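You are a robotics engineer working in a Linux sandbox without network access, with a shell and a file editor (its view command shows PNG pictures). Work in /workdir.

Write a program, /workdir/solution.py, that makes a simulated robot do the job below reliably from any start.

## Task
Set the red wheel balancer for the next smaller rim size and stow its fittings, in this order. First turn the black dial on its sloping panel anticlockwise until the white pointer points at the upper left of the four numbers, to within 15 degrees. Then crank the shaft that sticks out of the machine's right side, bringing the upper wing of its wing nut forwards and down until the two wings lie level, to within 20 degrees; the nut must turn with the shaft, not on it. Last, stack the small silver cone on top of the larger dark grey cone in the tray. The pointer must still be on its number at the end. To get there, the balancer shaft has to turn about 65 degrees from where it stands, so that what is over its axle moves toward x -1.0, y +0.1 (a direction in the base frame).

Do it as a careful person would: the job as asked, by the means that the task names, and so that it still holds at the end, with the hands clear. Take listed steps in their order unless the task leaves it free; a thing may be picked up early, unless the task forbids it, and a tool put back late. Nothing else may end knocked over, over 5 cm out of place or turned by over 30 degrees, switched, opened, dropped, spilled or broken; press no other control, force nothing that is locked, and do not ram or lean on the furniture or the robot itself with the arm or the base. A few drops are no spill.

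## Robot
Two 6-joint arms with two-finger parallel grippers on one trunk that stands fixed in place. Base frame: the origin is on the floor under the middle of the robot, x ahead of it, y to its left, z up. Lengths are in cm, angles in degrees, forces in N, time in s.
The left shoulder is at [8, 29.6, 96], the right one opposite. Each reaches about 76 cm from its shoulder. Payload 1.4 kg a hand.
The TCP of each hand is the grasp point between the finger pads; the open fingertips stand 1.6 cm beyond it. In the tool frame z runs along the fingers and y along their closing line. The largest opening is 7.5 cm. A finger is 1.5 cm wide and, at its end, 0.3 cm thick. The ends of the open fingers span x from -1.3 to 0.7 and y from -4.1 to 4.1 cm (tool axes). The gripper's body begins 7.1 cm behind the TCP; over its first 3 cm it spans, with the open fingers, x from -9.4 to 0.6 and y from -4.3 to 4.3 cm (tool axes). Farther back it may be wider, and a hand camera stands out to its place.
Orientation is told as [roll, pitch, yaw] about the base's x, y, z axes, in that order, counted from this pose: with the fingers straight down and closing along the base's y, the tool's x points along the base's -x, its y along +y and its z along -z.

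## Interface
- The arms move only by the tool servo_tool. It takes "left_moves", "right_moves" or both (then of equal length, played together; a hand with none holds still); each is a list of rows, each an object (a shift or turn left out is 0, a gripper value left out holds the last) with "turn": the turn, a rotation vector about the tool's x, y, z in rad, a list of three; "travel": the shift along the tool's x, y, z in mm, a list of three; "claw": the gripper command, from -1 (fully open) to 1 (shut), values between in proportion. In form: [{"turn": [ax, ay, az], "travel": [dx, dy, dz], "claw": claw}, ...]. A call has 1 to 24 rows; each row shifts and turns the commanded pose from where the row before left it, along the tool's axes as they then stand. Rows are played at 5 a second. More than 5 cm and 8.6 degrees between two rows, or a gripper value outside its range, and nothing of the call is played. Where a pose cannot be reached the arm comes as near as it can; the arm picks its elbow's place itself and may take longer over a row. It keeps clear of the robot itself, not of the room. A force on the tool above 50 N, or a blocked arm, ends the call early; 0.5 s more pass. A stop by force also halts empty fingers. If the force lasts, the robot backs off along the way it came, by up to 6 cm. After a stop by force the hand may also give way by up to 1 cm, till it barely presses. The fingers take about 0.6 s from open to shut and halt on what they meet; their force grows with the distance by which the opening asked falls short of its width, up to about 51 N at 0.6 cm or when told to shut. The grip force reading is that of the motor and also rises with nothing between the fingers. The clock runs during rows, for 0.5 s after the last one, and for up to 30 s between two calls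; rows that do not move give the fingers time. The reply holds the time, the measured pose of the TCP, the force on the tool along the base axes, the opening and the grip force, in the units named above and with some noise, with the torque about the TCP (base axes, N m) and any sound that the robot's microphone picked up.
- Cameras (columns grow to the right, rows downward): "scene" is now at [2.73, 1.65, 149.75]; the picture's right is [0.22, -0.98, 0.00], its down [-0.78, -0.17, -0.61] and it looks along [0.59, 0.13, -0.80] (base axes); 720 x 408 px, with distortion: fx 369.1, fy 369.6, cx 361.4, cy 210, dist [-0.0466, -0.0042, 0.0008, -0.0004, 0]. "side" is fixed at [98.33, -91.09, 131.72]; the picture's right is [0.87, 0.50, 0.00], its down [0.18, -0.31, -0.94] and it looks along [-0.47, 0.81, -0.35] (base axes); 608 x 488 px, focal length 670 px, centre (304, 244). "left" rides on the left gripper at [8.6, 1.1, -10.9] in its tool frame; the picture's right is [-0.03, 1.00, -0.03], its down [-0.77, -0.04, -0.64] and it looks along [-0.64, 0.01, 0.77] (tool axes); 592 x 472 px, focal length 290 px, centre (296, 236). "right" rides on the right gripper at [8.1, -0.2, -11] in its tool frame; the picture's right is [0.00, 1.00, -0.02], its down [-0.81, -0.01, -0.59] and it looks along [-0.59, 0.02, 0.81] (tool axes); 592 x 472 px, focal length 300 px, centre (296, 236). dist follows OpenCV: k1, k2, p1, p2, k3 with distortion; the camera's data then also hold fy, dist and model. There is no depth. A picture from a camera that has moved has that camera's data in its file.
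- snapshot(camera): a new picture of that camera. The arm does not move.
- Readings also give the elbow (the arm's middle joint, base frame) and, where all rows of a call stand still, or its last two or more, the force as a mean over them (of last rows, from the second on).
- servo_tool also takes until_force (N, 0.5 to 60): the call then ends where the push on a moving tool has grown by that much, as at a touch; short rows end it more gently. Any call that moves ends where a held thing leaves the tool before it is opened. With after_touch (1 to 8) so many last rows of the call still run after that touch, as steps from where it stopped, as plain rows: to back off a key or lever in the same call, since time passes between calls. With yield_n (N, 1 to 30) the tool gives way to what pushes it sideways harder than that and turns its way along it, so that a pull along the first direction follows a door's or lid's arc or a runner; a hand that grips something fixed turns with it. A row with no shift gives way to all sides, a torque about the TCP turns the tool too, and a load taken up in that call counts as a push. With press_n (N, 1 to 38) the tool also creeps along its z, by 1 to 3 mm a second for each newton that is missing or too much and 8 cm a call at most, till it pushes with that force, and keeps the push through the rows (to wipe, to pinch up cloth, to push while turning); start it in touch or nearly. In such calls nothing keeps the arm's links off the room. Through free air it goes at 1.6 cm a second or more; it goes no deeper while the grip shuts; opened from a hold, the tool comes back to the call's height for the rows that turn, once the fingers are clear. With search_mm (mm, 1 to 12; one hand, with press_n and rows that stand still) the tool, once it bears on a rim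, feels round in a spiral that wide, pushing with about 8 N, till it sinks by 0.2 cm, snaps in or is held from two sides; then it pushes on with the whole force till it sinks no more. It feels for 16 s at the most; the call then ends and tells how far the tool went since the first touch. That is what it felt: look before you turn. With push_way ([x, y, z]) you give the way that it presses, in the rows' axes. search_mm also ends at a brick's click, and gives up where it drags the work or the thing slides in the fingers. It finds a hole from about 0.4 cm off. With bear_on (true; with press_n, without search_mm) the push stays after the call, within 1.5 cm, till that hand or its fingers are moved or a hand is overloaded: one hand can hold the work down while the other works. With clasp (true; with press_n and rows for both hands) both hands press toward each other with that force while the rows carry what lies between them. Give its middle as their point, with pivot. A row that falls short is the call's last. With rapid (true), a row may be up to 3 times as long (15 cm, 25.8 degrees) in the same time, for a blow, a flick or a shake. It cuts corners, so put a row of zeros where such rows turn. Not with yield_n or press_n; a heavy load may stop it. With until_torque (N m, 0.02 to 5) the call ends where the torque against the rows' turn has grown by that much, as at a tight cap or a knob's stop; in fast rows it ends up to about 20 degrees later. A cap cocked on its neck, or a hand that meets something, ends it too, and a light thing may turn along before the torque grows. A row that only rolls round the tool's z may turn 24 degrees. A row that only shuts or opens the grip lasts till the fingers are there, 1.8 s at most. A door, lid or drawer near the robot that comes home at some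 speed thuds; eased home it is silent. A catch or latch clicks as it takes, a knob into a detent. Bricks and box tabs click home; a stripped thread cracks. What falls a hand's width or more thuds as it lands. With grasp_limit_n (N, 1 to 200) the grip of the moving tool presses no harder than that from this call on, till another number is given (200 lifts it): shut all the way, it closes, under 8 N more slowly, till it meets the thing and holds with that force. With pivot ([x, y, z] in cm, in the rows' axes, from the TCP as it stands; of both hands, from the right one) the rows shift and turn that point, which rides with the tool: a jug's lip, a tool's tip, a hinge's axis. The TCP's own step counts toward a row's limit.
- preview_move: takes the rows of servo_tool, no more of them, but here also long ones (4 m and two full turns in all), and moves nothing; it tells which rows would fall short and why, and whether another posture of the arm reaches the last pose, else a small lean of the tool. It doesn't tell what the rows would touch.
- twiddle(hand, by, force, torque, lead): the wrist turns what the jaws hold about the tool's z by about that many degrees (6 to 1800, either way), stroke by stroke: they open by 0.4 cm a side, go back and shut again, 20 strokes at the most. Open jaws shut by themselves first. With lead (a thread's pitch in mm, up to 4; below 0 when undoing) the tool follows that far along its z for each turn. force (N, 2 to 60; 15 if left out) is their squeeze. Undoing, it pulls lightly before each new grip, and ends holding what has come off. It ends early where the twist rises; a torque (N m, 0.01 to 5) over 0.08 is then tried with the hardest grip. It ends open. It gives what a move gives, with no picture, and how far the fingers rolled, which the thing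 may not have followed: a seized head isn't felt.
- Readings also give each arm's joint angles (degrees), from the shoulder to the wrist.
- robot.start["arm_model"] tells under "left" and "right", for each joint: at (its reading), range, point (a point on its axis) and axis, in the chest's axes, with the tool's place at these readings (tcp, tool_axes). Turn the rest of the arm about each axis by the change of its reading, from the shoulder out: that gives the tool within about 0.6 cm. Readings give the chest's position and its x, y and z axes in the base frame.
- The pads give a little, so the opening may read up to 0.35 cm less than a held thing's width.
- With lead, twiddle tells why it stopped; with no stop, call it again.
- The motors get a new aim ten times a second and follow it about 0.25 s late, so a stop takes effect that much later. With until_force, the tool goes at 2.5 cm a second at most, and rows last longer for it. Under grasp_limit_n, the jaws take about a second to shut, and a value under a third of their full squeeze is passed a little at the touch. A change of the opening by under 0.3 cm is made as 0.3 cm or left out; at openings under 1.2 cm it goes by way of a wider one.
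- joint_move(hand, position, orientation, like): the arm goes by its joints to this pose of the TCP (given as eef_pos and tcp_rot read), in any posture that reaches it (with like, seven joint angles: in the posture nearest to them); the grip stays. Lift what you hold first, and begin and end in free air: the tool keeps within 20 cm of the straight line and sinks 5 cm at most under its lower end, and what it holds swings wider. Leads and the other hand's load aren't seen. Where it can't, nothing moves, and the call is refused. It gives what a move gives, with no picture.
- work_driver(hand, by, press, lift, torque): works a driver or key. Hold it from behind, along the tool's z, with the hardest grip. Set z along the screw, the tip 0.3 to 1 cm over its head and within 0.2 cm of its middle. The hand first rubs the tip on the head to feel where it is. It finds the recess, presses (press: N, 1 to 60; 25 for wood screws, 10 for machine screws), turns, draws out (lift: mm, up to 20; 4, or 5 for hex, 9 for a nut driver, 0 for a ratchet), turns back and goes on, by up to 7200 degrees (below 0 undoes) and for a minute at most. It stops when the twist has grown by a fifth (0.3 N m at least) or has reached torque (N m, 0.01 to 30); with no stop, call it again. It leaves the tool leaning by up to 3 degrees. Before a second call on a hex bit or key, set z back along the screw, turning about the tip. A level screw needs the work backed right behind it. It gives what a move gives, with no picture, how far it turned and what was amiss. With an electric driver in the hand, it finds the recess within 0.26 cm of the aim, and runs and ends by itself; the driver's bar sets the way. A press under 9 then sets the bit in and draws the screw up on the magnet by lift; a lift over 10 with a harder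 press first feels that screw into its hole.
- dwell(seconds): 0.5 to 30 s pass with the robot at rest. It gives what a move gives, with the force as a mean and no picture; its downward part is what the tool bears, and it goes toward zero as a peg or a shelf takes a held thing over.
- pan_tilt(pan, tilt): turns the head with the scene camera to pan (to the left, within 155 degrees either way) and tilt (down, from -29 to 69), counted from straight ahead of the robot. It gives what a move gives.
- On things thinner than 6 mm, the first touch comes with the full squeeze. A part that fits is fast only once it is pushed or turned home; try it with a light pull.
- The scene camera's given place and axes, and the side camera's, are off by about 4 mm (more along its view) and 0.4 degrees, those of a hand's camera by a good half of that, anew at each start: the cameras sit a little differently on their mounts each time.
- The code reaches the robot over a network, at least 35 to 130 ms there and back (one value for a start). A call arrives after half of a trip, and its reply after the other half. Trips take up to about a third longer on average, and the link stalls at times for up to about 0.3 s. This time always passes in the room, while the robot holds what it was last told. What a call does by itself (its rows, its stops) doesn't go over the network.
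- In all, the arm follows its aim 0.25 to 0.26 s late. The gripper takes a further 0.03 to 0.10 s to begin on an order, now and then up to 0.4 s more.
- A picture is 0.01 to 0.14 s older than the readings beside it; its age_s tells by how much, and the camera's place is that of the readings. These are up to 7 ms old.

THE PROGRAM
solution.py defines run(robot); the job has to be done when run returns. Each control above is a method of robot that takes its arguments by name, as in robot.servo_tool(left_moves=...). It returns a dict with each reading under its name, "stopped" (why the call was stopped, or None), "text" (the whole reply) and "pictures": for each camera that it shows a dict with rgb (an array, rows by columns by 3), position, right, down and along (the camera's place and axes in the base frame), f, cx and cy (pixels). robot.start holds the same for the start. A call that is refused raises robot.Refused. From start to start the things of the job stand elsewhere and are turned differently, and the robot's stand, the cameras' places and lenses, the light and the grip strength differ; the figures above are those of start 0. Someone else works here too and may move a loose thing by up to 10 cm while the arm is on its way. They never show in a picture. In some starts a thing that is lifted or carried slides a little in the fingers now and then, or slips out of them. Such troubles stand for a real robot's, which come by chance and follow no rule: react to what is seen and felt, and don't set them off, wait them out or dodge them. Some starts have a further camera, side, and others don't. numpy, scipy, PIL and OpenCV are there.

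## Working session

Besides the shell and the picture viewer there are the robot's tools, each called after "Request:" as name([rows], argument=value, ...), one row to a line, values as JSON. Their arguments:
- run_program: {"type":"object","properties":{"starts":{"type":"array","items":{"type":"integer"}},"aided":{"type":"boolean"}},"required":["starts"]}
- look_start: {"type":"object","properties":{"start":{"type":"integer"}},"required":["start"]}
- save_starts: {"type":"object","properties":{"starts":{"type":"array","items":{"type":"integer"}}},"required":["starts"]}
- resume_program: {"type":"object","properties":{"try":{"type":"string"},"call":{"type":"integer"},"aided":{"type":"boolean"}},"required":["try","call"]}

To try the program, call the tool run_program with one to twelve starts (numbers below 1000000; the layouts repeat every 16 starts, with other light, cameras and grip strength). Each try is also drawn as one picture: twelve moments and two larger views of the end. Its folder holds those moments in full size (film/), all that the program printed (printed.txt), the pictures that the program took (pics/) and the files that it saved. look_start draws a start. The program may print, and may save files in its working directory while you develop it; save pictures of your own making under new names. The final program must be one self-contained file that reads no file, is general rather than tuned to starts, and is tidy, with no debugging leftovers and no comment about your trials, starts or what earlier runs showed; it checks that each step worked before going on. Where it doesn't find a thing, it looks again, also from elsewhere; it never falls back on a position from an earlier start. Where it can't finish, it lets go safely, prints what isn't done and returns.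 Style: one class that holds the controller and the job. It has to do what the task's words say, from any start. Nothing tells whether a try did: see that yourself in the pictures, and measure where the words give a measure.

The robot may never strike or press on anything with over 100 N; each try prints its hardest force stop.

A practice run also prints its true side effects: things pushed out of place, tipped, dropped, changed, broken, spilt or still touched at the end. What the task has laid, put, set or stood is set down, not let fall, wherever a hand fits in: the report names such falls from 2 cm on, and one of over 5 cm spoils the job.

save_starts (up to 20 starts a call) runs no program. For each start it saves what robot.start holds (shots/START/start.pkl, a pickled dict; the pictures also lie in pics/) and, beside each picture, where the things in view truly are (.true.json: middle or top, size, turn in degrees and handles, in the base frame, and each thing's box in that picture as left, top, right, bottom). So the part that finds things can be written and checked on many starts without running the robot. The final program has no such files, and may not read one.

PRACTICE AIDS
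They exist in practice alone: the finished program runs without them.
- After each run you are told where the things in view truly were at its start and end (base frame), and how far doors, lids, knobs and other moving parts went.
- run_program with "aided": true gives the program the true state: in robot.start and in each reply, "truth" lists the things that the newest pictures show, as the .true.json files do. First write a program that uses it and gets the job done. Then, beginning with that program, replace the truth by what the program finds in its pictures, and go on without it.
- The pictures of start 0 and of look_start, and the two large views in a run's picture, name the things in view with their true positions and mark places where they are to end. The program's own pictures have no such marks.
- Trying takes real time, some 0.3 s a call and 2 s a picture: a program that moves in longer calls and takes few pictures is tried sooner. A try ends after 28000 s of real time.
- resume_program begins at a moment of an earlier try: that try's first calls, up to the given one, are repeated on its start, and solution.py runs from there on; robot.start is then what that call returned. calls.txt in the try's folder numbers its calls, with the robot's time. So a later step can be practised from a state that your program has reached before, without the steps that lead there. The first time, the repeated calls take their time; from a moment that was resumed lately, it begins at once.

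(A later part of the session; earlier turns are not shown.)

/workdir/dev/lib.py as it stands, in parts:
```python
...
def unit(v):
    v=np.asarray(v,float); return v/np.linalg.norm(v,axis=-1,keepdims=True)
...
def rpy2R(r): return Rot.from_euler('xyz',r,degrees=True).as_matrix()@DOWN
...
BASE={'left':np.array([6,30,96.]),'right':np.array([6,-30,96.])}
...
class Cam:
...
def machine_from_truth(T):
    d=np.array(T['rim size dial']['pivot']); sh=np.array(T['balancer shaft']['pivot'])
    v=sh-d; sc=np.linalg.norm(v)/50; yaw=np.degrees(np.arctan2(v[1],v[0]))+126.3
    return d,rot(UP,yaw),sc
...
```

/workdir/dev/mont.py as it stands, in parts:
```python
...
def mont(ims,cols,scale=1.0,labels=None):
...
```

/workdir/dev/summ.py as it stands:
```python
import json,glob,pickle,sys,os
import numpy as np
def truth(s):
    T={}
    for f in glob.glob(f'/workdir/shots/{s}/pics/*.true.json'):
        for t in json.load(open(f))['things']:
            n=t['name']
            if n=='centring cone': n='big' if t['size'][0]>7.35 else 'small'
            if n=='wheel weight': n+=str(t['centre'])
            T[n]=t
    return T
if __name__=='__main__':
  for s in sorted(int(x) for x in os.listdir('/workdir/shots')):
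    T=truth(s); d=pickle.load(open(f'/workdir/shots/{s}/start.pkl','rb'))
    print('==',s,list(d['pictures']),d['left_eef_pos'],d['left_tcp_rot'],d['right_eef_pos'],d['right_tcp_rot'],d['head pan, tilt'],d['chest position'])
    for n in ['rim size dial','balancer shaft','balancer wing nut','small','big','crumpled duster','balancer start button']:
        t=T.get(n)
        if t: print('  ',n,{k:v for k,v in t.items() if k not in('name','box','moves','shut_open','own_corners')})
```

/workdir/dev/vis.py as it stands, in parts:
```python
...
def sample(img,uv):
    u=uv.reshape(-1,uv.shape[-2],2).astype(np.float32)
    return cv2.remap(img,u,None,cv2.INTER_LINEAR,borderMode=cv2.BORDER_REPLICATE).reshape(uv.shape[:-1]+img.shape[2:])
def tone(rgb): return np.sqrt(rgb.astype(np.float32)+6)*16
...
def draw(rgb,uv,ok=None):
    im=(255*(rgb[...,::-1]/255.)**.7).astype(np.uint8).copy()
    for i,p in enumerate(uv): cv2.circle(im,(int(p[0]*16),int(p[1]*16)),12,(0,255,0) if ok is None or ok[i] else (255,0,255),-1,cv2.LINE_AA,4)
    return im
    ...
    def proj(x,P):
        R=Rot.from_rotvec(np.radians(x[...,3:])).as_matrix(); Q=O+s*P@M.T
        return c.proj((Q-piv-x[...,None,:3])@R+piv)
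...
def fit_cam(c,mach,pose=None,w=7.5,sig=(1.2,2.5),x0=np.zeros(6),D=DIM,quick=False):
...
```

```bash
cd /workdir && cat > dev/t8.py <<'EOF'
import sys; sys.path.insert(0,'/workdir/dev')
from vis import *
np.set_printoptions(precision=1)
for s,h in ((14,'right'),(1,'right')):
    d=pickle.load(open(f'shots/{s}/start.pkl','rb')); print(s,h,'start',d[h+'_eef_pos'],d[h+'_tcp_rot'])
    for l in pickle.load(open(f'dev/fit9_{s}.pkl','rb')):
        if l['h']==h:
            p,R=l['pose']; x=l['r'][0]; print(p.round(0),'z',R[:,2],'roll',round(l['q'][5]),'err',x[:3],x[3:],'sd',np.sqrt(np.diag(np.linalg.inv(l['r'][1])))[:3].round(1))
EOF
python3 dev/t8.py
```

```text
14 right start [30.36, -29.97, 88.45] [-0.2, 0.5, 0.4]
[ 16. -34.  99.] z [ 0.2 -0.1 -1. ] roll 22 err [-0.  -0.5  1. ] [-2.5 -6.3 -2. ] sd [0.1 0.1 0.1]
[ 17. -34.  99.] z [ 0.2 -0.1 -1. ] roll 28 err [-0.2 -0.3  1.1] [-2.  -6.9 -2.2] sd [0.1 0.1 0.1]
[ 15. -34.  99.] z [ 0.3 -0.1 -1. ] roll 19 err [ 0.4 -0.6  1.3] [-3.2 -5.9 -1.4] sd [0.1 0.1 0.1]
[ 14. -33.  98.] z [ 0.3 -0.2 -1. ] roll 16 err [ 0.3 -0.3  1.2] [-2.2 -6.7 -1.7] sd [0.2 0.1 0.2]
[ 42. -39. 106.] z [ 0.8  0.3 -0.5] roll 24 err [-1.9 -0.9  1.6] [-0.6 -5.3 -0.7] sd [0.1 0.1 0.1]
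[ 55. -37. 104.] z [ 0.7  0.2 -0.7] roll 57 err [-1.7 -0.8  2.1] [ 0.7 -5.6 -0.5] sd [0.  0.1 0.1]
[ 57. -35. 106.] z [ 0.7  0.  -0.7] roll 78 err [-1.3 -0.6  2.4] [ 1.  -5.7 -0.9] sd [0.  0.1 0.1]
[ 57. -34. 106.] z [ 0.6 -0.  -0.8] roll 53 err [-1.2 -0.5  2. ] [ 1.6 -5.9 -0.9] sd [0.  0.1 0.1]
[ 58. -31. 105.] z [ 0.6 -0.3 -0.8] roll 52 err [-0.3  0.3  1.5] [ 2.6 -5.7 -0.9] sd [0.1 0.1 0.1]
[ 55. -34. 103.] z [ 0.8 -0.1 -0.6] roll 42 err [-1.4 -0.1  2.1] [ 1.8 -5.8 -0.3] sd [0.1 0.1 0.1]
[ 42. -32. 106.] z [ 0.8 -0.1 -0.6] roll 16 err [-1.5 -0.3  2. ] [ 1.9 -6.2 -0.3] sd [0.1 0.1 0.1]
[ 42. -28. 102.] z [ 0.9 -0.1 -0.4] roll 69 err [-1.8 -0.   1.8] [ 0.5 -7.   0.7] sd [0.1 0.2 0.1]
[ 56. -35. 105.] z [ 0.7 -0.  -0.8] roll -3 err [-1.2 -0.4  1.5] [ 1.8 -5.6 -0.8] sd [0. 0. 0.]
[ 47. -39. 113.] z [ 0.7 -0.1 -0.8] roll -66 err [-1.2 -0.8  1.8] [ 1.8 -6.  -0.8] sd [0.1 0.1 0.1]
[ 57. -38. 106.] z [ 0.6  0.1 -0.8] roll -71 err [-1.3 -1.3  1.8] [ 1.8 -5.6 -1. ] sd [0.1 0.1 0.1]
[ 47. -46. 109.] z [ 0.7  0.2 -0.7] roll -66 err [-1.4 -1.7  1.5] [ 0.1 -5.5 -0.8] sd [0.1 0.1 0.1]
[ 58. -39. 106.] z [ 0.6  0.2 -0.8] roll -76 err [-0.2 -1.   1.3] [ 1.6 -5.2 -0.9] sd [0.1 0.1 0.1]
[ 47. -30. 112.] z [ 0.7 -0.4 -0.6] roll -71 err [-1.4 -0.2  1.3] [ 4.3 -5.4 -0.8] sd [0.1 0.1 0.1]
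[ 42. -37. 106.] z [ 0.9 -0.2 -0.5] roll -66 err [-1.9 -0.5  2.3] [ 2.3 -5.8  0.1] sd [0.1 0.1 0.1]
[ 45. -49. 104.] z [ 0.8  0.3 -0.5] roll -86 err [-1.7 -1.7  1.7] [-0.9 -4.9 -0.5] sd [0.1 0.1 0.1]
[ 17. -42. 101.] z [ 0.2 -0.1 -1. ] roll -84 err [-0.5 -1.   1.4] [-1.7 -6.2 -1.9] sd [0.1 0.1 0.1]
[ 13. -39.  99.] z [ 0.3 -0.2 -1. ] roll -62 err [ 0.  -1.   1.5] [-2.7 -5.9 -1.6] sd [0.1 0.1 0.2]
[ 22. -37. 101.] z [ 0.2 -0.  -1. ] roll 87 err [ 0.2 -1.7  1.6] [-2.2 -5.  -1.8] sd [0.7 0.8 0.2]
[ 19. -33. 100.] z [ 0.3 -0.2 -0.9] roll 101 err [ 1.2 -0.8  2.2] [-1.8 -5.9 -0.9] sd [0.7 0.8 0.3]
1 right start [39.57, -30.31, 88.4] [-0.4, 0.3, 0.0]
[ 45. -25.  90.] z [ 0.1  0.7 -0.7] roll 31 err [-0.5  0.2  0.1] [-0.6 -4.1  0.1] sd [0.1 0.1 0.1]
[ 41. -21.  90.] z [ 0.3  0.6 -0.7] roll 60 err [-0.4  0.3  0.4] [-0.5 -3.6  0.5] sd [0.1 0.1 0.1]
[ 36. -15.  89.] z [ 0.5  0.4 -0.8] roll 94 err [-0.4  0.4  0.7] [-0.3 -2.6  0.9] sd [0.1 0.1 0.2]
[33. -8. 88.] z [ 0.6  0.  -0.8] roll 64 err [-0.2  0.7  0.2] [ 0.8 -1.1  1.1] sd [0.1 0.1 0.1]
[49. 10. 94.] z [ 0.7  0.6 -0.4] roll 42 err [-0.2  0.3  0.2] [-0.4 -2.6  1.4] sd [0.2 0.1 0.2]
[ 49.  14. 100.] z [ 0.7  0.5 -0.5] roll 74 err [-0.1  0.   0.1] [ 0.1 -1.9  1.5] sd [0.2 0.1 0.1]
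[ 53.  10. 101.] z [ 0.5  0.6 -0.6] roll 46 err [-0.3  0.4  0.2] [ 0.1 -2.1  1.3] sd [0.1 0.1 0.1]
[54.  6. 98.] z [ 0.5  0.8 -0.4] roll 100 err [-0.6  0.2  0.2] [-0.1 -2.9  1.1] sd [0.1 0.1 0.1]
[58.  3. 99.] z [ 0.5  0.6 -0.6] roll -36 err [-0.2  0.3  0.3] [ 0.  -2.3  0.8] sd [0.1 0.1 0.1]
[52.  7. 94.] z [ 0.8  0.4 -0.5] roll -46 err [-0.   0.4  0.1] [-0.1 -2.   1.1] sd [0.2 0.1 0.1]
[49. 14. 99.] z [ 0.9  0.1 -0.5] roll -52 err [ 0.   0.5 -0.2] [-0.2 -0.9  0.9] sd [0.1 0.1 0.1]
[ 58.  10. 104.] z [ 0.7  0.4 -0.6] roll -109 err [-0.6  0.8  0. ] [-0.2 -1.9  1.1] sd [0.1 0.  0.1]
[ 51. -29.  86.] z [-0.   0.6 -0.8] roll -102 err [0.  0.2 0.2] [-0.2 -3.6  0.4] sd [0.1 0.1 0.1]
[ 45. -31.  82.] z [ 0.1  0.8 -0.7] roll -70 err [-0.1  0.1  0.1] [-0.7 -4.2  0.4] sd [0.1 0.1 0.1]
[ 37. -29.  80.] z [ 0.5  0.6 -0.6] roll -67 err [ 0.4 -0.4  0.7] [-0.3 -2.3  1.5] sd [0.1 0.1 0.1]
[ 37. -25.  85.] z [ 0.6  0.4 -0.7] roll -73 err [-0.3  0.5  0.9] [-0.8 -2.9  0.4] sd [0.1 0.1 0.1]
```

```bash
cd /workdir && ls runs/008_start14/pics runs/003_start0/pics | grep png; cat dev/mont.py; cat runs/008_start14/printed.txt | cut -c1-260 | head -40
```

```text
000_left.png
000_right.png
000_scene.png
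000_side.png
003_side.png
005_side.png
008_side.png
013_left.png
014_side.png
016_left.png
017_side.png
020_left.png
021_side.png
026_left.png
027_side.png
031_left.png
032_side.png
036_left.png
037_side.png
000_left.png
000_right.png
000_scene.png
000_side.png
004_right.png
006_right.png
008_right.png
011_right.png
032_right.png
044_right.png
import sys,cv2,numpy as np
def mont(ims,cols,scale=1.0,labels=None):
    ims=[cv2.resize(i,None,fx=scale,fy=scale,interpolation=cv2.INTER_AREA if scale<1 else cv2.INTER_CUBIC) if scale!=1 else i.copy() for i in ims]
    h=max(i.shape[0] for i in ims);w=max(i.shape[1] for i in ims)
    rows=(len(ims)+cols-1)//cols
    M=np.zeros((rows*h,cols*w,3),np.uint8)
    for k,i in enumerate(ims):
        if i.ndim==2: i=cv2.cvtColor(i,cv2.COLOR_GRAY2BGR)
        if labels: cv2.putText(i,str(labels[k]),(4,16),0,0.55,(0,255,255),2)
        M[k//cols*h:k//cols*h+i.shape[0],k%cols*w:k%cols*w+i.shape[1]]=i
    return M
if __name__=='__main__':
    out,cols,scale=sys.argv[1],int(sys.argv[2]),float(sys.argv[3])
    fs=sys.argv[4:]
    cv2.imwrite(out,mont([cv2.imread(f) for f in fs],cols,scale,['/'.join(f.split('/')[-3:]).replace('pics/','').replace('.png','') for f in fs]))
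look [-0.26  0.87  0.29  2.01 -6.91 -0.36] 275 369
look [ 0.46  0.98  0.3   2.57 -5.68  0.69] 294 368
look [ 0.25  0.84  0.39  2.34 -5.92  0.84] 216 324
 t 10.2 p [ 67.22 -37.68  96.92] err [0.01 0.15 0.61] [-0.3 -0.2  0.2] F [1.5, 1.9, 1.6] M [0.0, 0.03, -0.01] w 5.6 0.2 q [  2.  55.  42.  36. -43.  23.]
shut dial 160.0 M 0.1 w 3.5 15.4
look [ 0.25  0.8   0.38  2.48 -6.37  0.42] 189 304
25 dial 143.9 M 0.13 w 3.5 15.9
open dial 143.8 M 0.09 w 5.0 0.0
10 dial 127.3 M 0.01 w 3.52 14.9
open dial 127.1 M 0.06 w 5.03 0.2
-5 dial 111.8 M 0.11 w 3.55 13.3
open dial 111.7 M 0.03 w 5.05 0.1
-20 dial 97.0 M -0.01 w 3.55 12.0
open dial 96.9 M 0.05 w 4.95 0.0
-35 dial 83.4 M 0.12 w 3.55 16.6
open dial 83.4 M 0.05 w 4.95 0.1
look [-0.83 -0.48  1.37  2.64 -5.    0.  ] 207 287
[-1. -0. -0.] t 43.1 p [ 67.23 -36.62  95.46] err [-0.47 -0.24  0.22] [-0.9  0.8  0.2] F [2.6, -0.9, 2.6] M [0.22, -0.08, 0.16] w 3.5 14.6 q [ -1.  45.  63.  24.  -9. -50.]
[1. 0. 0.] t 44.3 p [ 66.98 -36.9   95.76] err [-2.32 -0.52  0.52] [-2.4  4.6 -0.8] F [-18.7, 1.8, 1.3] M [-0.05, -0.16, 0.1] w 3.52 15.6 q [ -0.  48.  55.  32. -11. -50.]
[-0. -1. -0.] t 45.5 p [ 67.08 -36.98  95.62] err [-1.42  0.2   0.38] [-1.8  3.4 -0.4] F [0.1, 2.2, 5.7] M [-0.07, -0.02, -0.05] w 3.5 15.2 q [ -1.  47.  58.  29. -11. -50.]
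[0. 1. 0.] t 46.6 p [ 67.12 -36.62  95.62] err [-1.38 -1.04  0.38] [-1.3  3.5 -0.1] F [-0.7, -1.1, 5.0] M [0.08, 0.0, 0.11] w 3.5 14.6 q [  0.  47.  58.  29. -11. -50.]
[-0. -0. -1.] t 47.8 p [ 67.15 -36.9   95.5 ] err [-1.35 -0.52  1.06] [-0.7  3.2  0.1] F [-1.1, 2.1, 6.7] M [0.05, -0.25, 0.02] w 3.5 13.9 q [ -0.  46.  60.  27. -11. -50.]
[0. 0. 1.] t 48.9 p [ 67.1  -36.89  95.61] err [-1.4  -0.51 -0.43] [-1.1  3.4 -0.7] F [-15.5, 0.9, -0.8] M [-0.38, -0.5, -0.04] w 3.5 13.4 q [ -0.  46.  59.  28. -11. -50.]
look [-0.99 -0.76  1.44  2.85 -5.32  0.37] 295 430
```

```bash
cd /workdir && python3 dev/mont.py view/m1.png 2 1 runs/008_start14/pics/{006,008,011,032}_right.png
```

```text
(no output)
```

View /workdir/view/m1.png

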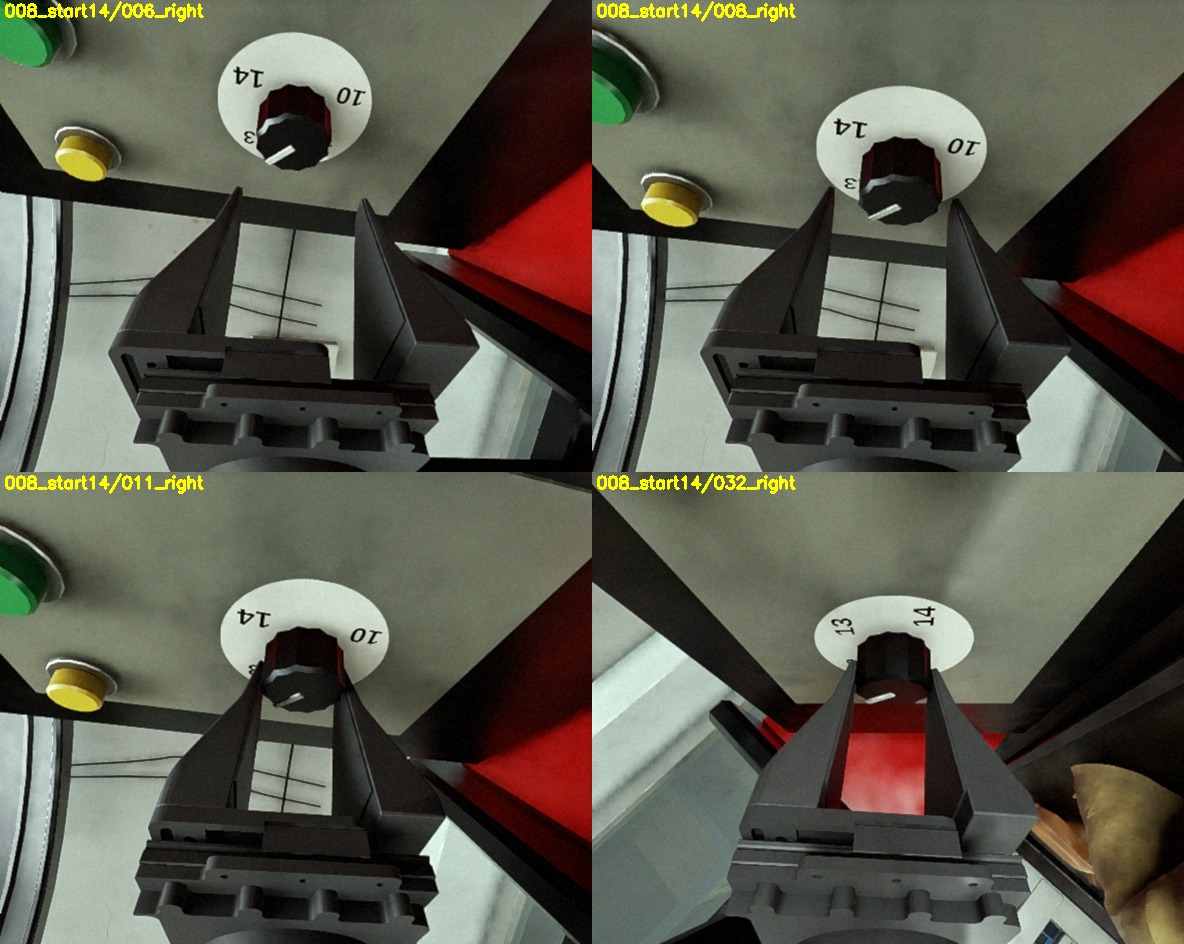

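```bash
cd /workdir && cat > dev/t9.py <<'EOF'
import sys; sys.path.insert(0,'/workdir/dev')
from vis import *
from mont import mont
ims=[]
for s,h in ((14,'right'),(14,'left'),(1,'right'),(3,'left'),(5,'right'),(2,'right')):
    d=pickle.load(open(f'shots/{s}/start.pkl','rb')); c=Cam(d['pictures'][h]); p=np.array(d[h+'_eef_pos']); R=rpy2R(d[h+'_tcp_rot'])
    print(s,h,(c.p-p)@R,c.f,d[h+'_gripper_width'])
    im=(255*(c.rgb[...,::-1]/255.)**.6).astype(np.uint8).copy()
    for y in(-3.75,3.75):
        for P in ([.7,y,1.6],[-.7,y,1.6],[.7,y,-2],[.7,y,-5.5]):
            u=c.proj(p+R@P); cv2.circle(im,(int(u[0]*16),int(u[1]*16)),24,(0,255,0),-1,cv2.LINE_AA,4)
    ims.append(im[150:])
cv2.imwrite('view/m1.png',mont(ims,2))
EOF
python3 dev/t9.py
```

```text
14 right [  8.38  -1.08 -11.14] [328.9 328.9] 7.5
14 left [  8.68   0.58 -11.08] [282. 282.] 7.5
1 right [  8.22  -0.23 -11.07] [309.6 309.6] 7.49
3 left [  8.22   1.32 -10.63] [351.7 351.7] 7.5
5 right [  7.45  -1.05 -10.69] [284.1 284.1] 7.51
2 right [  8.31  -1.13 -10.79] [321.9 321.9] 7.49
```

View /workdir/view/m1.png

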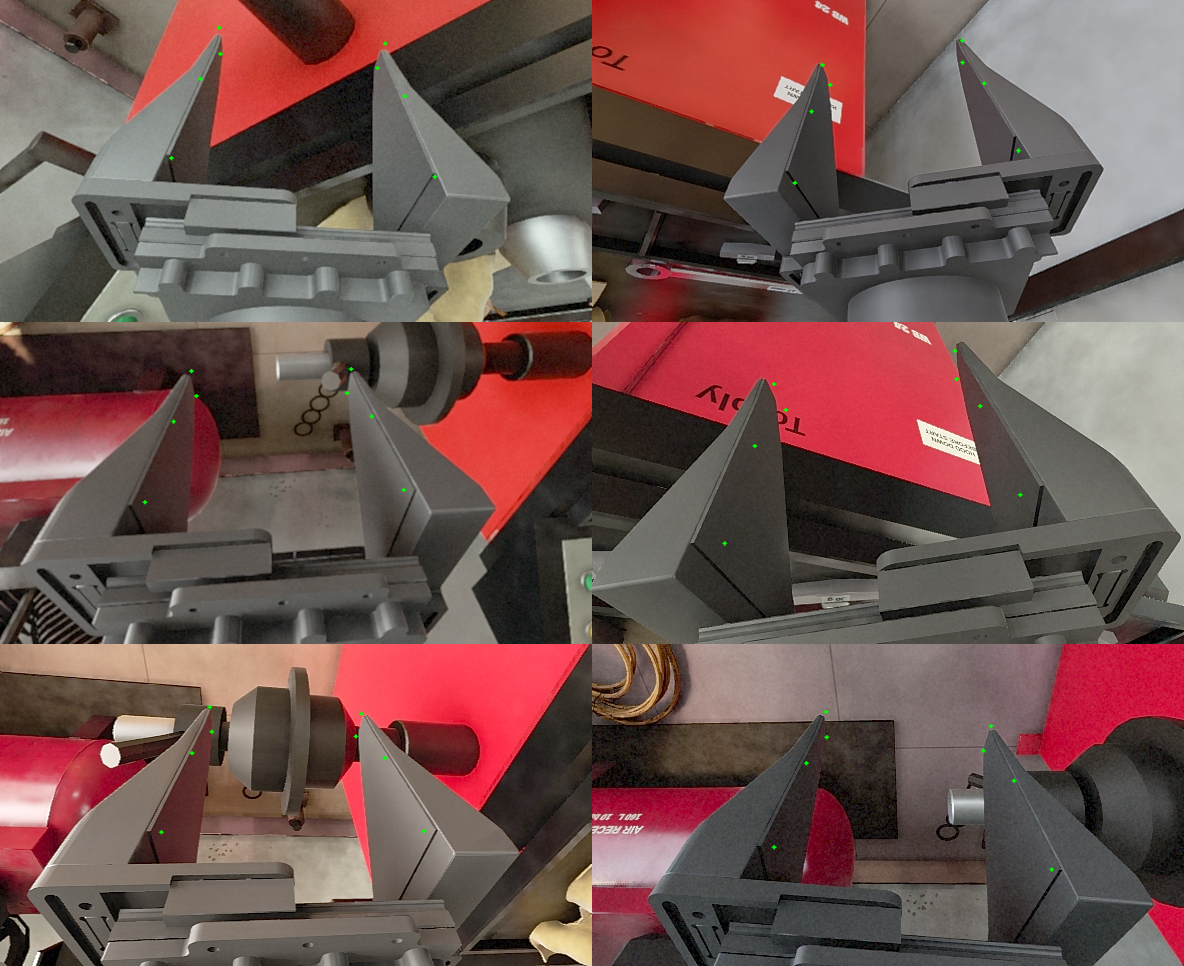

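```bash
cd /workdir && cat > dev/t10.py <<'EOF'
import sys; sys.path.insert(0,'/workdir/dev')
from vis import *
from mont import mont
# align finger pictures on the pad plane, camera shift free
xs=np.arange(-7,4,.025); zs=np.arange(2.5,-6,-.025); X,Z=np.meshgrid(xs,zs)
items=[]
for s in range(20):
    d=pickle.load(open(f'shots/{s}/start.pkl','rb'))
    for h in BASE:
        c=Cam(d['pictures'][h]); p=np.array(d[h+'_eef_pos']); R=rpy2R(d[h+'_tcp_rot']); c.p=(c.p-p)@R; c.R=R.T@c.R; items.append(c)
pickle.dump(items,open('dev/fing.pkl','wb'))
ims=[]
for sg in(-1,1):
    A=[sample(c.rgb,c.proj(np.stack([X,0*X+sg*3.75,Z],-1))) for c in items]
    im=(255*(np.mean(A,0)/255)**.7).astype(np.uint8).copy()
    for x in range(-7,4):
        for z in range(-5,3): cv2.circle(im,(int((x+7)*40),int((2.5-z)*40)),3 if x==0 and z==0 else 1,(0,255,0),-1)
    ims.append(im)
for k in (28,11):
    im=(255*(sample(items[k].rgb,items[k].proj(np.stack([X,0*X+3.75,Z],-1)))/255)**.6).astype(np.uint8)[...,::-1].copy()
    for x in range(-7,4):
        for z in range(-5,3): cv2.circle(im,(int((x+7)*40),int((2.5-z)*40)),3 if x==0 and z==0 else 1,(0,255,0),-1)
    ims.append(im)
cv2.imwrite('view/m1.png',mont(ims,2))
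EOF
python3 dev/t10.py
```

```text
(no output)
```

View /workdir/view/m1.png

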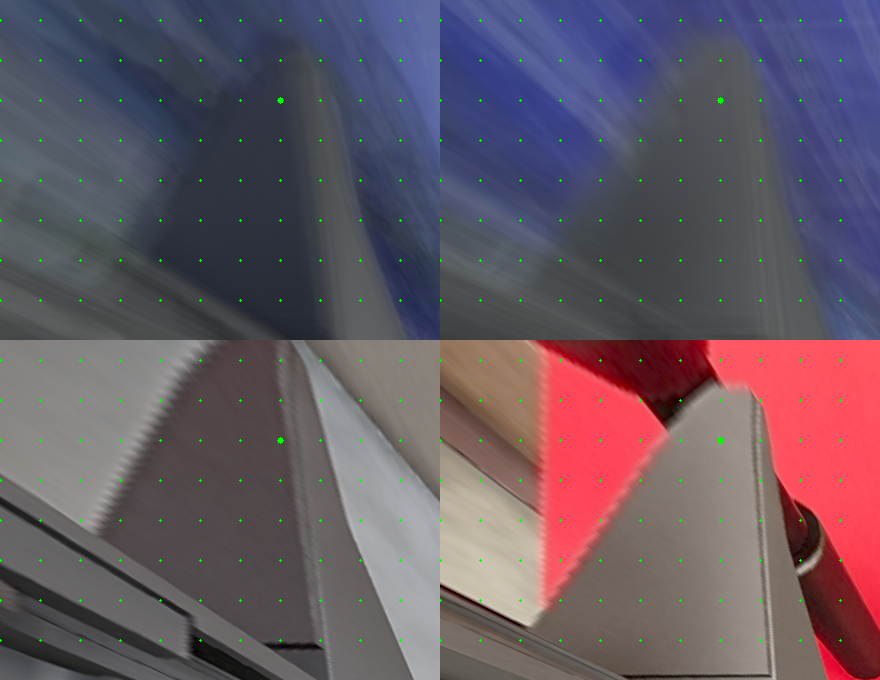

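```bash
cd /workdir && cat > dev/t11.py <<'EOF'
import sys; sys.path.insert(0,'/workdir/dev')
from vis import *
from mont import mont
from scipy.optimize import minimize
items=pickle.load(open('dev/fing.pkl','rb'))
F=np.array([(-3.3,0,-3),(-.5,0,1.2),(0,0,1.55),(.55,.15,1.45),(.7,.8,-2),(.7,1.7,-4.8)])
def pts(F,w=7.5):
    t=np.r_[np.linspace(.05,.95,10),1.3,1.7,2.3,2.7,np.linspace(3.05,4.95,16)]; i=t.astype(int); P=F[i]+(t-i)[:,None]*(F[i+1]-F[i])+[0,w/2,0]; T=unit(F[i+1]-F[i])
    return np.r_[P,P*[1,-1,1]],np.r_[T,T*[1,-1,1]]
def score(c,im,X,P,T,b):
    Q=P-X[...,None,:]; uv=c.proj(Q); t=unit(c.proj(Q+.05*T)-uv); n=t[...,::-1]*[b,-b]
    g=np.linalg.norm(sample(im,uv+n)-sample(im,uv-n),axis=-1); return np.sqrt(g+4).mean(-1)
def fit(c,F):
    P,T=pts(F); rng=np.random.default_rng(0); x=np.zeros(3); L=c.R*[.25,.25,.6]
    for b,sp in ((2.5,1),(1.5,.3),(1,.1),(1,.04)):
        im=cv2.GaussianBlur(tone(c.rgb),(0,0),b*.8); X=x+sp*rng.normal(size=(1200,3))@L.T; sc=score(c,im,X,P,T,b); x=X[sc.argmax()]
    return x,sc.max(),im
for it in range(4):
    R=[fit(c,F) for c in items]; X=np.array([r[0] for r in R]); print(it,np.mean([r[1] for r in R]),X.mean(0),np.std([x@c.R for x,c in zip(X,items)],0))
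    def cost(v):
        G=F.copy(); G[0,0]+=v[0]; G[1,[0,2]]+=v[1:3]; G[2,[0,2]]+=v[3:5]; G[3]+=v[5:8]; G[4]+=v[8:11]; G[5,:2]+=v[11:13]; G[:3,1]+=v[13]; cost.G=G; P,T=pts(G)
        return -np.mean([score(c,r[2],r[0][None],P,T,1) for c,r in zip(items,R)])+.3*(v@v)
    v=minimize(cost,np.zeros(14),method='Nelder-Mead',options=dict(initial_simplex=np.r_[np.zeros((1,14)),np.eye(14)*.08],maxfev=700)).x; cost(v); F=cost.G-X.mean(0); print(F.round(2).tolist())
R=[fit(c,F) for c in items]; ims=[]
for k,(c,r) in enumerate(zip(items,R)):
    print(k//2,k%2,r[0],round(r[1],1),end=' | ')
for k in np.argsort([r[1] for r in R])[[0,1,2,3,20,39]]: ims.append(draw(items[k].rgb,items[k].proj(pts(F)[0]-R[k][0]))[140:])
cv2.imwrite('view/m1.png',mont(ims,2))
EOF
time python3 dev/t11.py
```

```text
0 6.0608854 [ 0.01  0.03 -0.65] [0.13 0.14 0.28]
[[-3.36, -0.03, -2.35], [-0.46, -0.03, 1.86], [0.09, -0.03, 2.03], [0.37, 0.34, 1.98], [0.61, 0.75, -1.25], [0.76, 1.78, -4.15]]
1 7.085908 [-0.06  0.04  0.11] [0.12 0.13 0.28]
[[-3.52, -0.03, -2.46], [-0.61, -0.03, 1.64], [0.37, -0.03, 1.69], [0.48, 0.28, 1.79], [0.72, 0.68, -1.44], [0.83, 1.74, -4.26]]
2 7.3560576 [-0.09  0.04  0.14] [0.11 0.13 0.28]
[[-3.46, -0.07, -2.6], [-0.57, -0.07, 1.49], [0.54, -0.07, 1.46], [0.57, 0.23, 1.62], [0.81, 0.64, -1.58], [0.92, 1.7, -4.4]]
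3 7.3802023 [-0.08  0.04  0.13] [0.11 0.13 0.28]
[[-3.38, -0.1, -2.73], [-0.51, -0.1, 1.35], [0.65, -0.1, 1.32], [0.66, 0.19, 1.47], [0.89, 0.6, -1.69], [1.0, 1.67, -4.53]]
0 0 [-0.07  0.16 -0.1 ] 7.4 | 0 1 [-0.07 -0.02  0.28] 7.4 | 1 0 [-0.31  0.05  0.45] 7.6 | 1 1 [-0.14  0.04  0.22] 6.6 | 2 0 [-0.02 -0.15 -0.1 ] 8.5 | 2 1 [-0.07  0.11  0.14] 6.2 | 3 0 [-0.78 -0.02  0.51] 8.6 | 3 1 [-0.07 -0.07  0.03] 6.8 | 4 0 [-0.08 -0.08  0.29] 7.6 | 4 1 [0.12 0.16 0.13] 8.6 | 5 0 [-0.24  0.05  0.2 ] 7.3 | 5 1 [-0.15 -0.    0.17] 8.4 | 6 0 [-0.14 -0.22  0.28] 8.8 | 6 1 [-0.47  0.1   0.48] 6.4 | 7 0 [ 0.05  0.05 -0.32] 7.7 | 7 1 [-0.04  0.01  0.2 ] 7.4 | 8 0 [-0.24  0.08  0.38] 7.8 | 8 1 [ 0.05  0.05 -0.04] 8.0 | 9 0 [ 0.06  0.1  -0.02] 7.0 | 9 1 [-0.02  0.02  0.17] 7.1 | 10 0 [-0.12  0.24  0.08] 7.0 | 10 1 [-0.02  0.01  0.21] 7.3 | 11 0 [-0.38  0.12  0.58] 7.5 | 11 1 [-0.07  0.11  0.24] 6.4 | 12 0 [ 0.28 -0.15 -0.09] 7.2 | 12 1 [-0.24  0.09  0.24] 5.6 | 13 0 [-0.05 -0.28 -0.19] 6.6 | 13 1 [-0.08  0.14  0.19] 6.3 | 14 0 [ 0.02  0.17 -0.45] 8.9 | 14 1 [ 0.38  0.02 -0.34] 8.5 | 15 0 [-0.07  0.06  0.2 ] 5.7 | 15 1 [0.1  0.16 0.37] 6.8 | 16 0 [0.03 0.29 0.09] 8.5 | 16 1 [-0.12  0.13  0.37] 8.2 | 17 0 [-0.05 -0.08  0.24] 7.5 | 17 1 [0.08 0.16 0.  ] 7.6 | 18 0 [-0.32 -0.03  0.16] 8.0 | 18 1 [ 0.18 -0.04  0.11] 6.1 | 19 0 [-0.36  0.05  0.1 ] 7.6 | 19 1 [ 0.18 -0.01 -0.13] 7.2 | 
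real	0m17.230s
user	0m16.095s
sys	0m1.237s
```

View /workdir/view/m1.png

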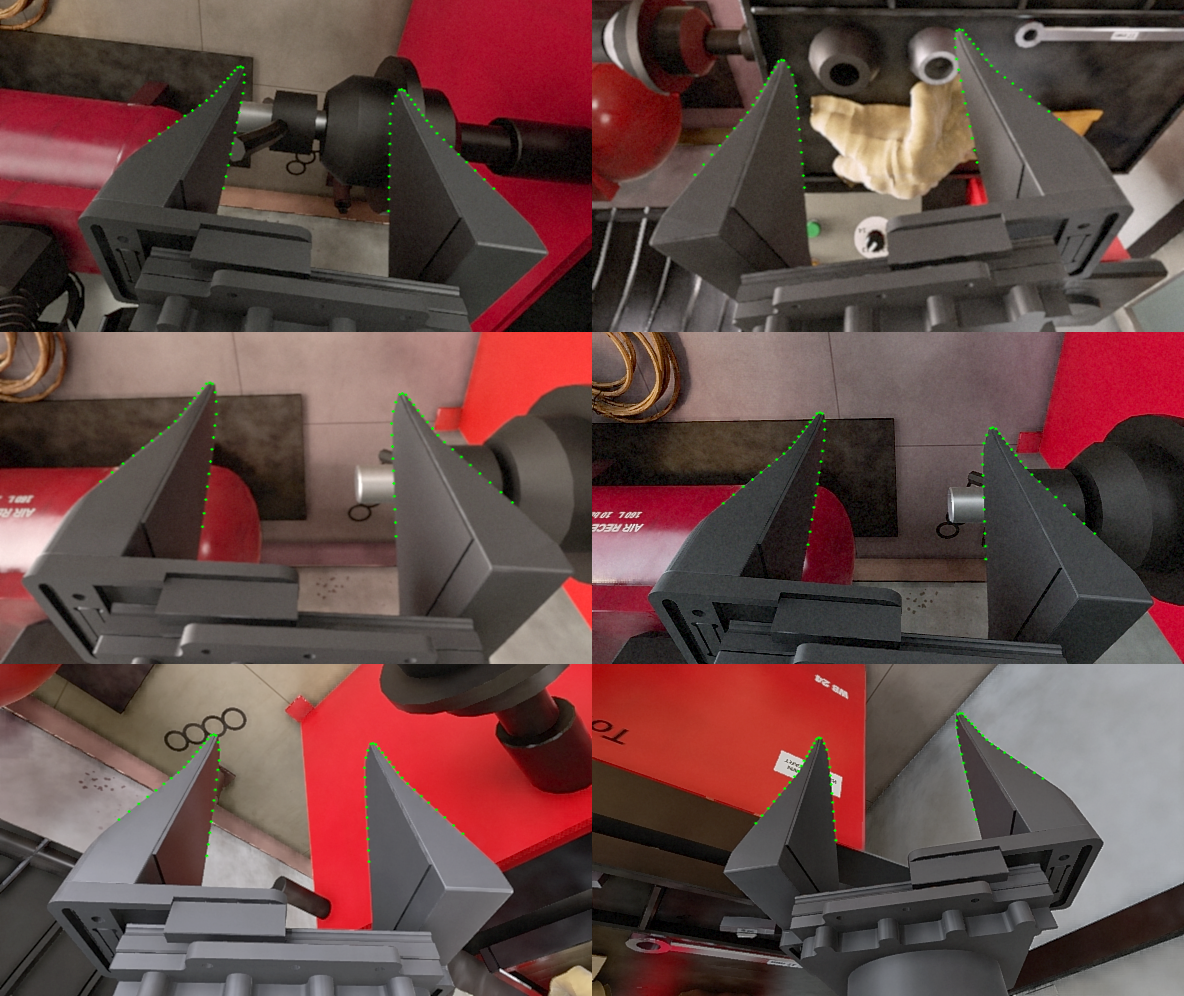

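```bash
cd /workdir && python3 - <<'EOF'
import re
s=open('dev/t11.py').read()
s=s[:s.index('for it in range(4):')]
exec(s)
F=np.array([[-3.46,-0.07,-2.6],[-0.57,-0.07,1.49],[0.54,-0.07,1.46],[0.57,0.23,1.62],[0.81,0.64,-1.58],[0.92,1.7,-4.4]])
for it in range(4):
    R=[fit(c,F) for c in items]; X=np.array([r[0] for r in R]); print(np.mean([r[1] for r in R]),X.mean(0),np.median(X,0),np.std([x@c.R for x,c in zip(X,items)],0)); F=F-X.mean(0)*[1,0,1]; print(F.round(2).tolist())
print(X[[2,3,28,29]])
EOF
```

```text
7.379677 [-0.09  0.04  0.13] [-0.07  0.05  0.17] [0.11 0.13 0.28]
[[-3.37, -0.07, -2.73], [-0.48, -0.07, 1.36], [0.63, -0.07, 1.33], [0.66, 0.23, 1.49], [0.9, 0.64, -1.71], [1.01, 1.7, -4.53]]
7.380113 [-0.    0.04  0.  ] [0.01 0.05 0.04] [0.12 0.13 0.28]
[[-3.37, -0.07, -2.74], [-0.48, -0.07, 1.35], [0.63, -0.07, 1.32], [0.66, 0.23, 1.48], [0.9, 0.64, -1.72], [1.01, 1.7, -4.54]]
7.3799996 [ 0.    0.04 -0.  ] [0.02 0.05 0.04] [0.12 0.13 0.28]
[[-3.37, -0.07, -2.73], [-0.48, -0.07, 1.36], [0.63, -0.07, 1.33], [0.66, 0.23, 1.49], [0.9, 0.64, -1.71], [1.01, 1.7, -4.53]]
7.379903 [-0.    0.04  0.  ] [0.02 0.05 0.04] [0.12 0.13 0.28]
[[-3.37, -0.07, -2.74], [-0.48, -0.07, 1.35], [0.63, -0.07, 1.32], [0.66, 0.23, 1.48], [0.9, 0.64, -1.72], [1.01, 1.7, -4.54]]
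[[-0.23  0.06  0.28]
 [-0.06  0.04  0.09]
 [ 0.11  0.17 -0.58]
 [ 0.47  0.01 -0.48]]
```

```bash
cd /workdir && cat > dev/t7.py <<'EOF'
import sys; sys.path.insert(0,'/workdir/dev')
from plan import *
from summ import truth
np.set_printoptions(precision=1)
for st in range(16):
    T=truth(st); O,M,s=machine_from_truth(T); yaw=np.degrees(np.arctan2(M[1,0],M[0,0]))
    w=lambda a:O+s*M@np.array([-26.67-9.3*np.sin(np.radians(a)),-48.5,-21.7+9.3*np.cos(np.radians(a))])
    g=lambda n:T[n]['centre'] if n in T else None
    print(st,f'yaw {yaw:5.1f}','wing',w(25),w(90),'eye',(np.array([2.7,0,149.7])-O)@M/s,'small',g('small'),'big',g('big'), 'z/s',round(O[2]-93*s,1))
T=truth(0)
for n in('balancer shaft','balancer wing nut','small','big'): print(T[n])
EOF
python3 dev/t7.py; ls runs/004_start3/pics/*.png | xargs -n1 basename | tr '\n' ' '
```

```text
0 yaw  -3.4 wing [ 40.3 -23.7  73.2] [ 35.4 -23.4  65.4] eye [-72.9 -25.2  69.8] small [39.2, 27.6, 80.8] big [38.4, 12.7, 81.0] z/s -0.2
1 yaw   2.7 wing [ 47.7 -23.7  74.2] [ 42.6 -24.   66.2] eye [-77.  -21.1  66.8] small [40.8, 28.4, 82.0] big [42.5, 16.7, 82.3] z/s -1.0
2 yaw   1.2 wing [ 51.3 -19.2  83. ] [ 45.8 -19.3  74.3] eye [-77.4 -28.9  51.4] small None big [47.9, 26.1, 91.9] z/s 0.9
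3 yaw -40.5 wing [ 20.3 -29.4  80.8] [ 16.2 -25.9  72.2] eye [-62.7 -37.7  54.9] small [53.3, 16.3, 89.2] big [45.3, 5.3, 89.4] z/s 0.1
4 yaw -42.3 wing [ 20.4 -31.8  80.6] [ 16.3 -28.1  72. ] eye [-64.4 -37.1  54.6] small [55.0, 13.2, 89.0] big [46.2, 1.7, 89.3] z/s -0.7
5 yaw  -3.1 wing [ 47.2 -42.1  79.1] [ 41.8 -41.8  70.6] eye [-77.2  -9.   57.2] small None big [48.9, 2.6, 87.8] z/s -0.8
6 yaw  -5.9 wing [ 46.4 -31.   81.2] [ 41.  -30.4  72.6] eye [-76.6 -22.5  54.4] small [47.5, 25.5, 89.5] big [48.3, 13.6, 89.7] z/s 0.4
7 yaw -39.4 wing [ 23.6 -23.2  81.3] [ 19.4 -19.8  72.7] eye [-61.1 -43.9  54.3] small [55.7, 23.2, 89.7] big [47.1, 9.7, 89.9] z/s 0.6
8 yaw -44.5 wing [ 20.4 -27.2  82. ] [ 16.5 -23.3  73.4] eye [-61.5 -41.6  52.9] small [56.9, 16.6, 90.5] big [49.2, 8.1, 90.8] z/s 0.4
9 yaw -50.6 wing [26.2 -7.3 71.8] [23.1 -3.5 64.1] eye [-53.3 -63.5  72.7] small [62.4, 27.9, 79.3] big [55.4, 20.4, 79.5] z/s -0.5
10 yaw   5.4 wing [ 51.9 -16.7  71. ] [ 47.1 -17.2  63.5] eye [-83.5 -24.7  74.6] small [43.1, 32.5, 78.5] big [46.4, 20.4, 78.7] z/s -0.4
11 yaw   5.5 wing [ 57.8 -26.2  81.9] [ 52.4 -26.8  73.4] eye [-82.1 -17.6  53.4] small [47.8, 29.5, 90.3] big [53.4, 14.3, 90.6] z/s 0.9
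12 yaw  -1.4 wing [ 49.3 -34.7  80.5] [ 43.9 -34.5  71.9] eye [-77.4 -15.4  55.1] small [46.0, 21.7, 88.8] big [48.5, 5.6, 89.1] z/s -0.3
13 yaw   4.3 wing [ 56.9 -21.7  74.1] [ 52.  -22.1  66.3] eye [-87.5 -20.6  68.8] small [48.9, 29.0, 81.7] big [52.0, 14.4, 82.0] z/s 0.6
14 yaw -48.1 wing [ 10.4 -47.9  81.2] [  6.7 -43.8  72.5] eye [-70.2 -23.1  53.2] small None big [41.5, -19.6, 90.2] z/s -1.0
15 yaw  -5.5 wing [ 42.1 -30.   72.9] [ 37.1 -29.5  65.1] eye [-76.  -20.3  69.6] small [42.9, 21.6, 80.5] big [42.4, 11.5, 80.8] z/s -0.9
{'name': 'balancer shaft', 'centre': [44.6, -12.2, 65.4], 'moves': 'turns', 'axis': [-0.06, -1.0, 0.0], 'pivot': [44.6, -12.7, 65.4], 'now': 25.0, 'shut_open': [0.0, 360.0], 'box': [24, 120, 125, 214]}
{'name': 'balancer wing nut', 'centre': [44.1, -21.8, 65.4], 'handles': [[40.3, -23.7, 73.2]], 'moves': 'turns', 'axis': [-0.06, -1.0, 0.0], 'pivot': [44.0, -22.2, 65.4], 'now': -0.0, 'shut_open': [0.0, 180.0], 'box': [0, 147, 35, 186]}
{'name': 'centring cone', 'centre': [39.2, 27.6, 80.8], 'size': [6.6, 6.6, 3.2], 'yaw': -93.0, 'tilt': 0, 'foot_top_z': [79.2, 82.4], 'box': [278, 147, 330, 200]}
{'name': 'centring cone', 'centre': [38.4, 12.7, 81.0], 'size': [8.1, 8.1, 3.7], 'yaw': 82.0, 'tilt': 0, 'foot_top_z': [79.2, 82.9], 'box': [152, 136, 220, 201]}
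000_left.png 000_right.png 000_scene.png 000_side.png 006_scene.png 008_scene.png 010_left.png 013_left.png 018_right.png 021_right.png 023_right.png 026_right.png 
```

```bash
cd /workdir && cat > dev/t12.py <<'EOF'
import sys; sys.path.insert(0,'/workdir/dev')
from vis import *
from mont import mont
from summ import truth
a=np.radians(25); e=np.array([-np.sin(a),0,np.cos(a)]); n=np.array([np.cos(a),0,np.sin(a)]); A=np.array([-26.67,0,-21.7])
ys=np.arange(-55,-40,.05); rs=np.arange(13,-13,-.05); Y,Rr=np.meshgrid(ys,rs); P=A+Y[...,None]*[0,1,0]+Rr[...,None]*e
C=[]
for s in (2,3,5,9,10,14):
    mach=machine_from_truth(truth(s))
    for l in pickle.load(open(f'runs/004_start{s}/log.pkl','rb')):
        if l['name']=='shaft': C.append((s,mach,l['cam'],l['pose']))
for s in (1,14):
    mach=machine_from_truth(truth(s))
    for l in pickle.load(open(f'runs/009_start{s}/log.pkl','rb')):
        if l['h']=='right': C.append((s,mach,l['cam'],l['pose']))
def val(c):
    O,M,s=c[1]; t=O+s*M@[-30,-47,-14]; u=c[2].proj(t)
    return abs(unit((c[2].p-t)@M)@n) if 20<u[0]<570 and 20<u[1]<260 else 0
ims=[]
for c in sorted(C,key=val)[::-1][:4]:
    r,_,proj,_=fit_cam(c[2],c[1],c[3],sig=(1.5,3.5)); print(c[0],val(c),r[2])
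    im=(255*(sample(c[2].rgb,proj(r[0],P))/255)**.6).astype(np.uint8)[...,::-1].copy()
    for y in range(-55,-40):
        for rr in range(-13,14): cv2.circle(im,(int((y+55)*20),int((13-rr)*20)),2 if y%5==0 and rr%5==0 else 0,(0,255,0),-1)
    ims.append(im)
cv2.imwrite('view/m1.png',mont(ims,4))
EOF
python3 dev/t12.py
```

```text
9 0.9042702102467246 150.25259581107315
9 0.8755585313006766 181.51876579542215
1 0.5373355503391687 221.70304271212862
1 0.4191704742402311 264.8335984649078
```

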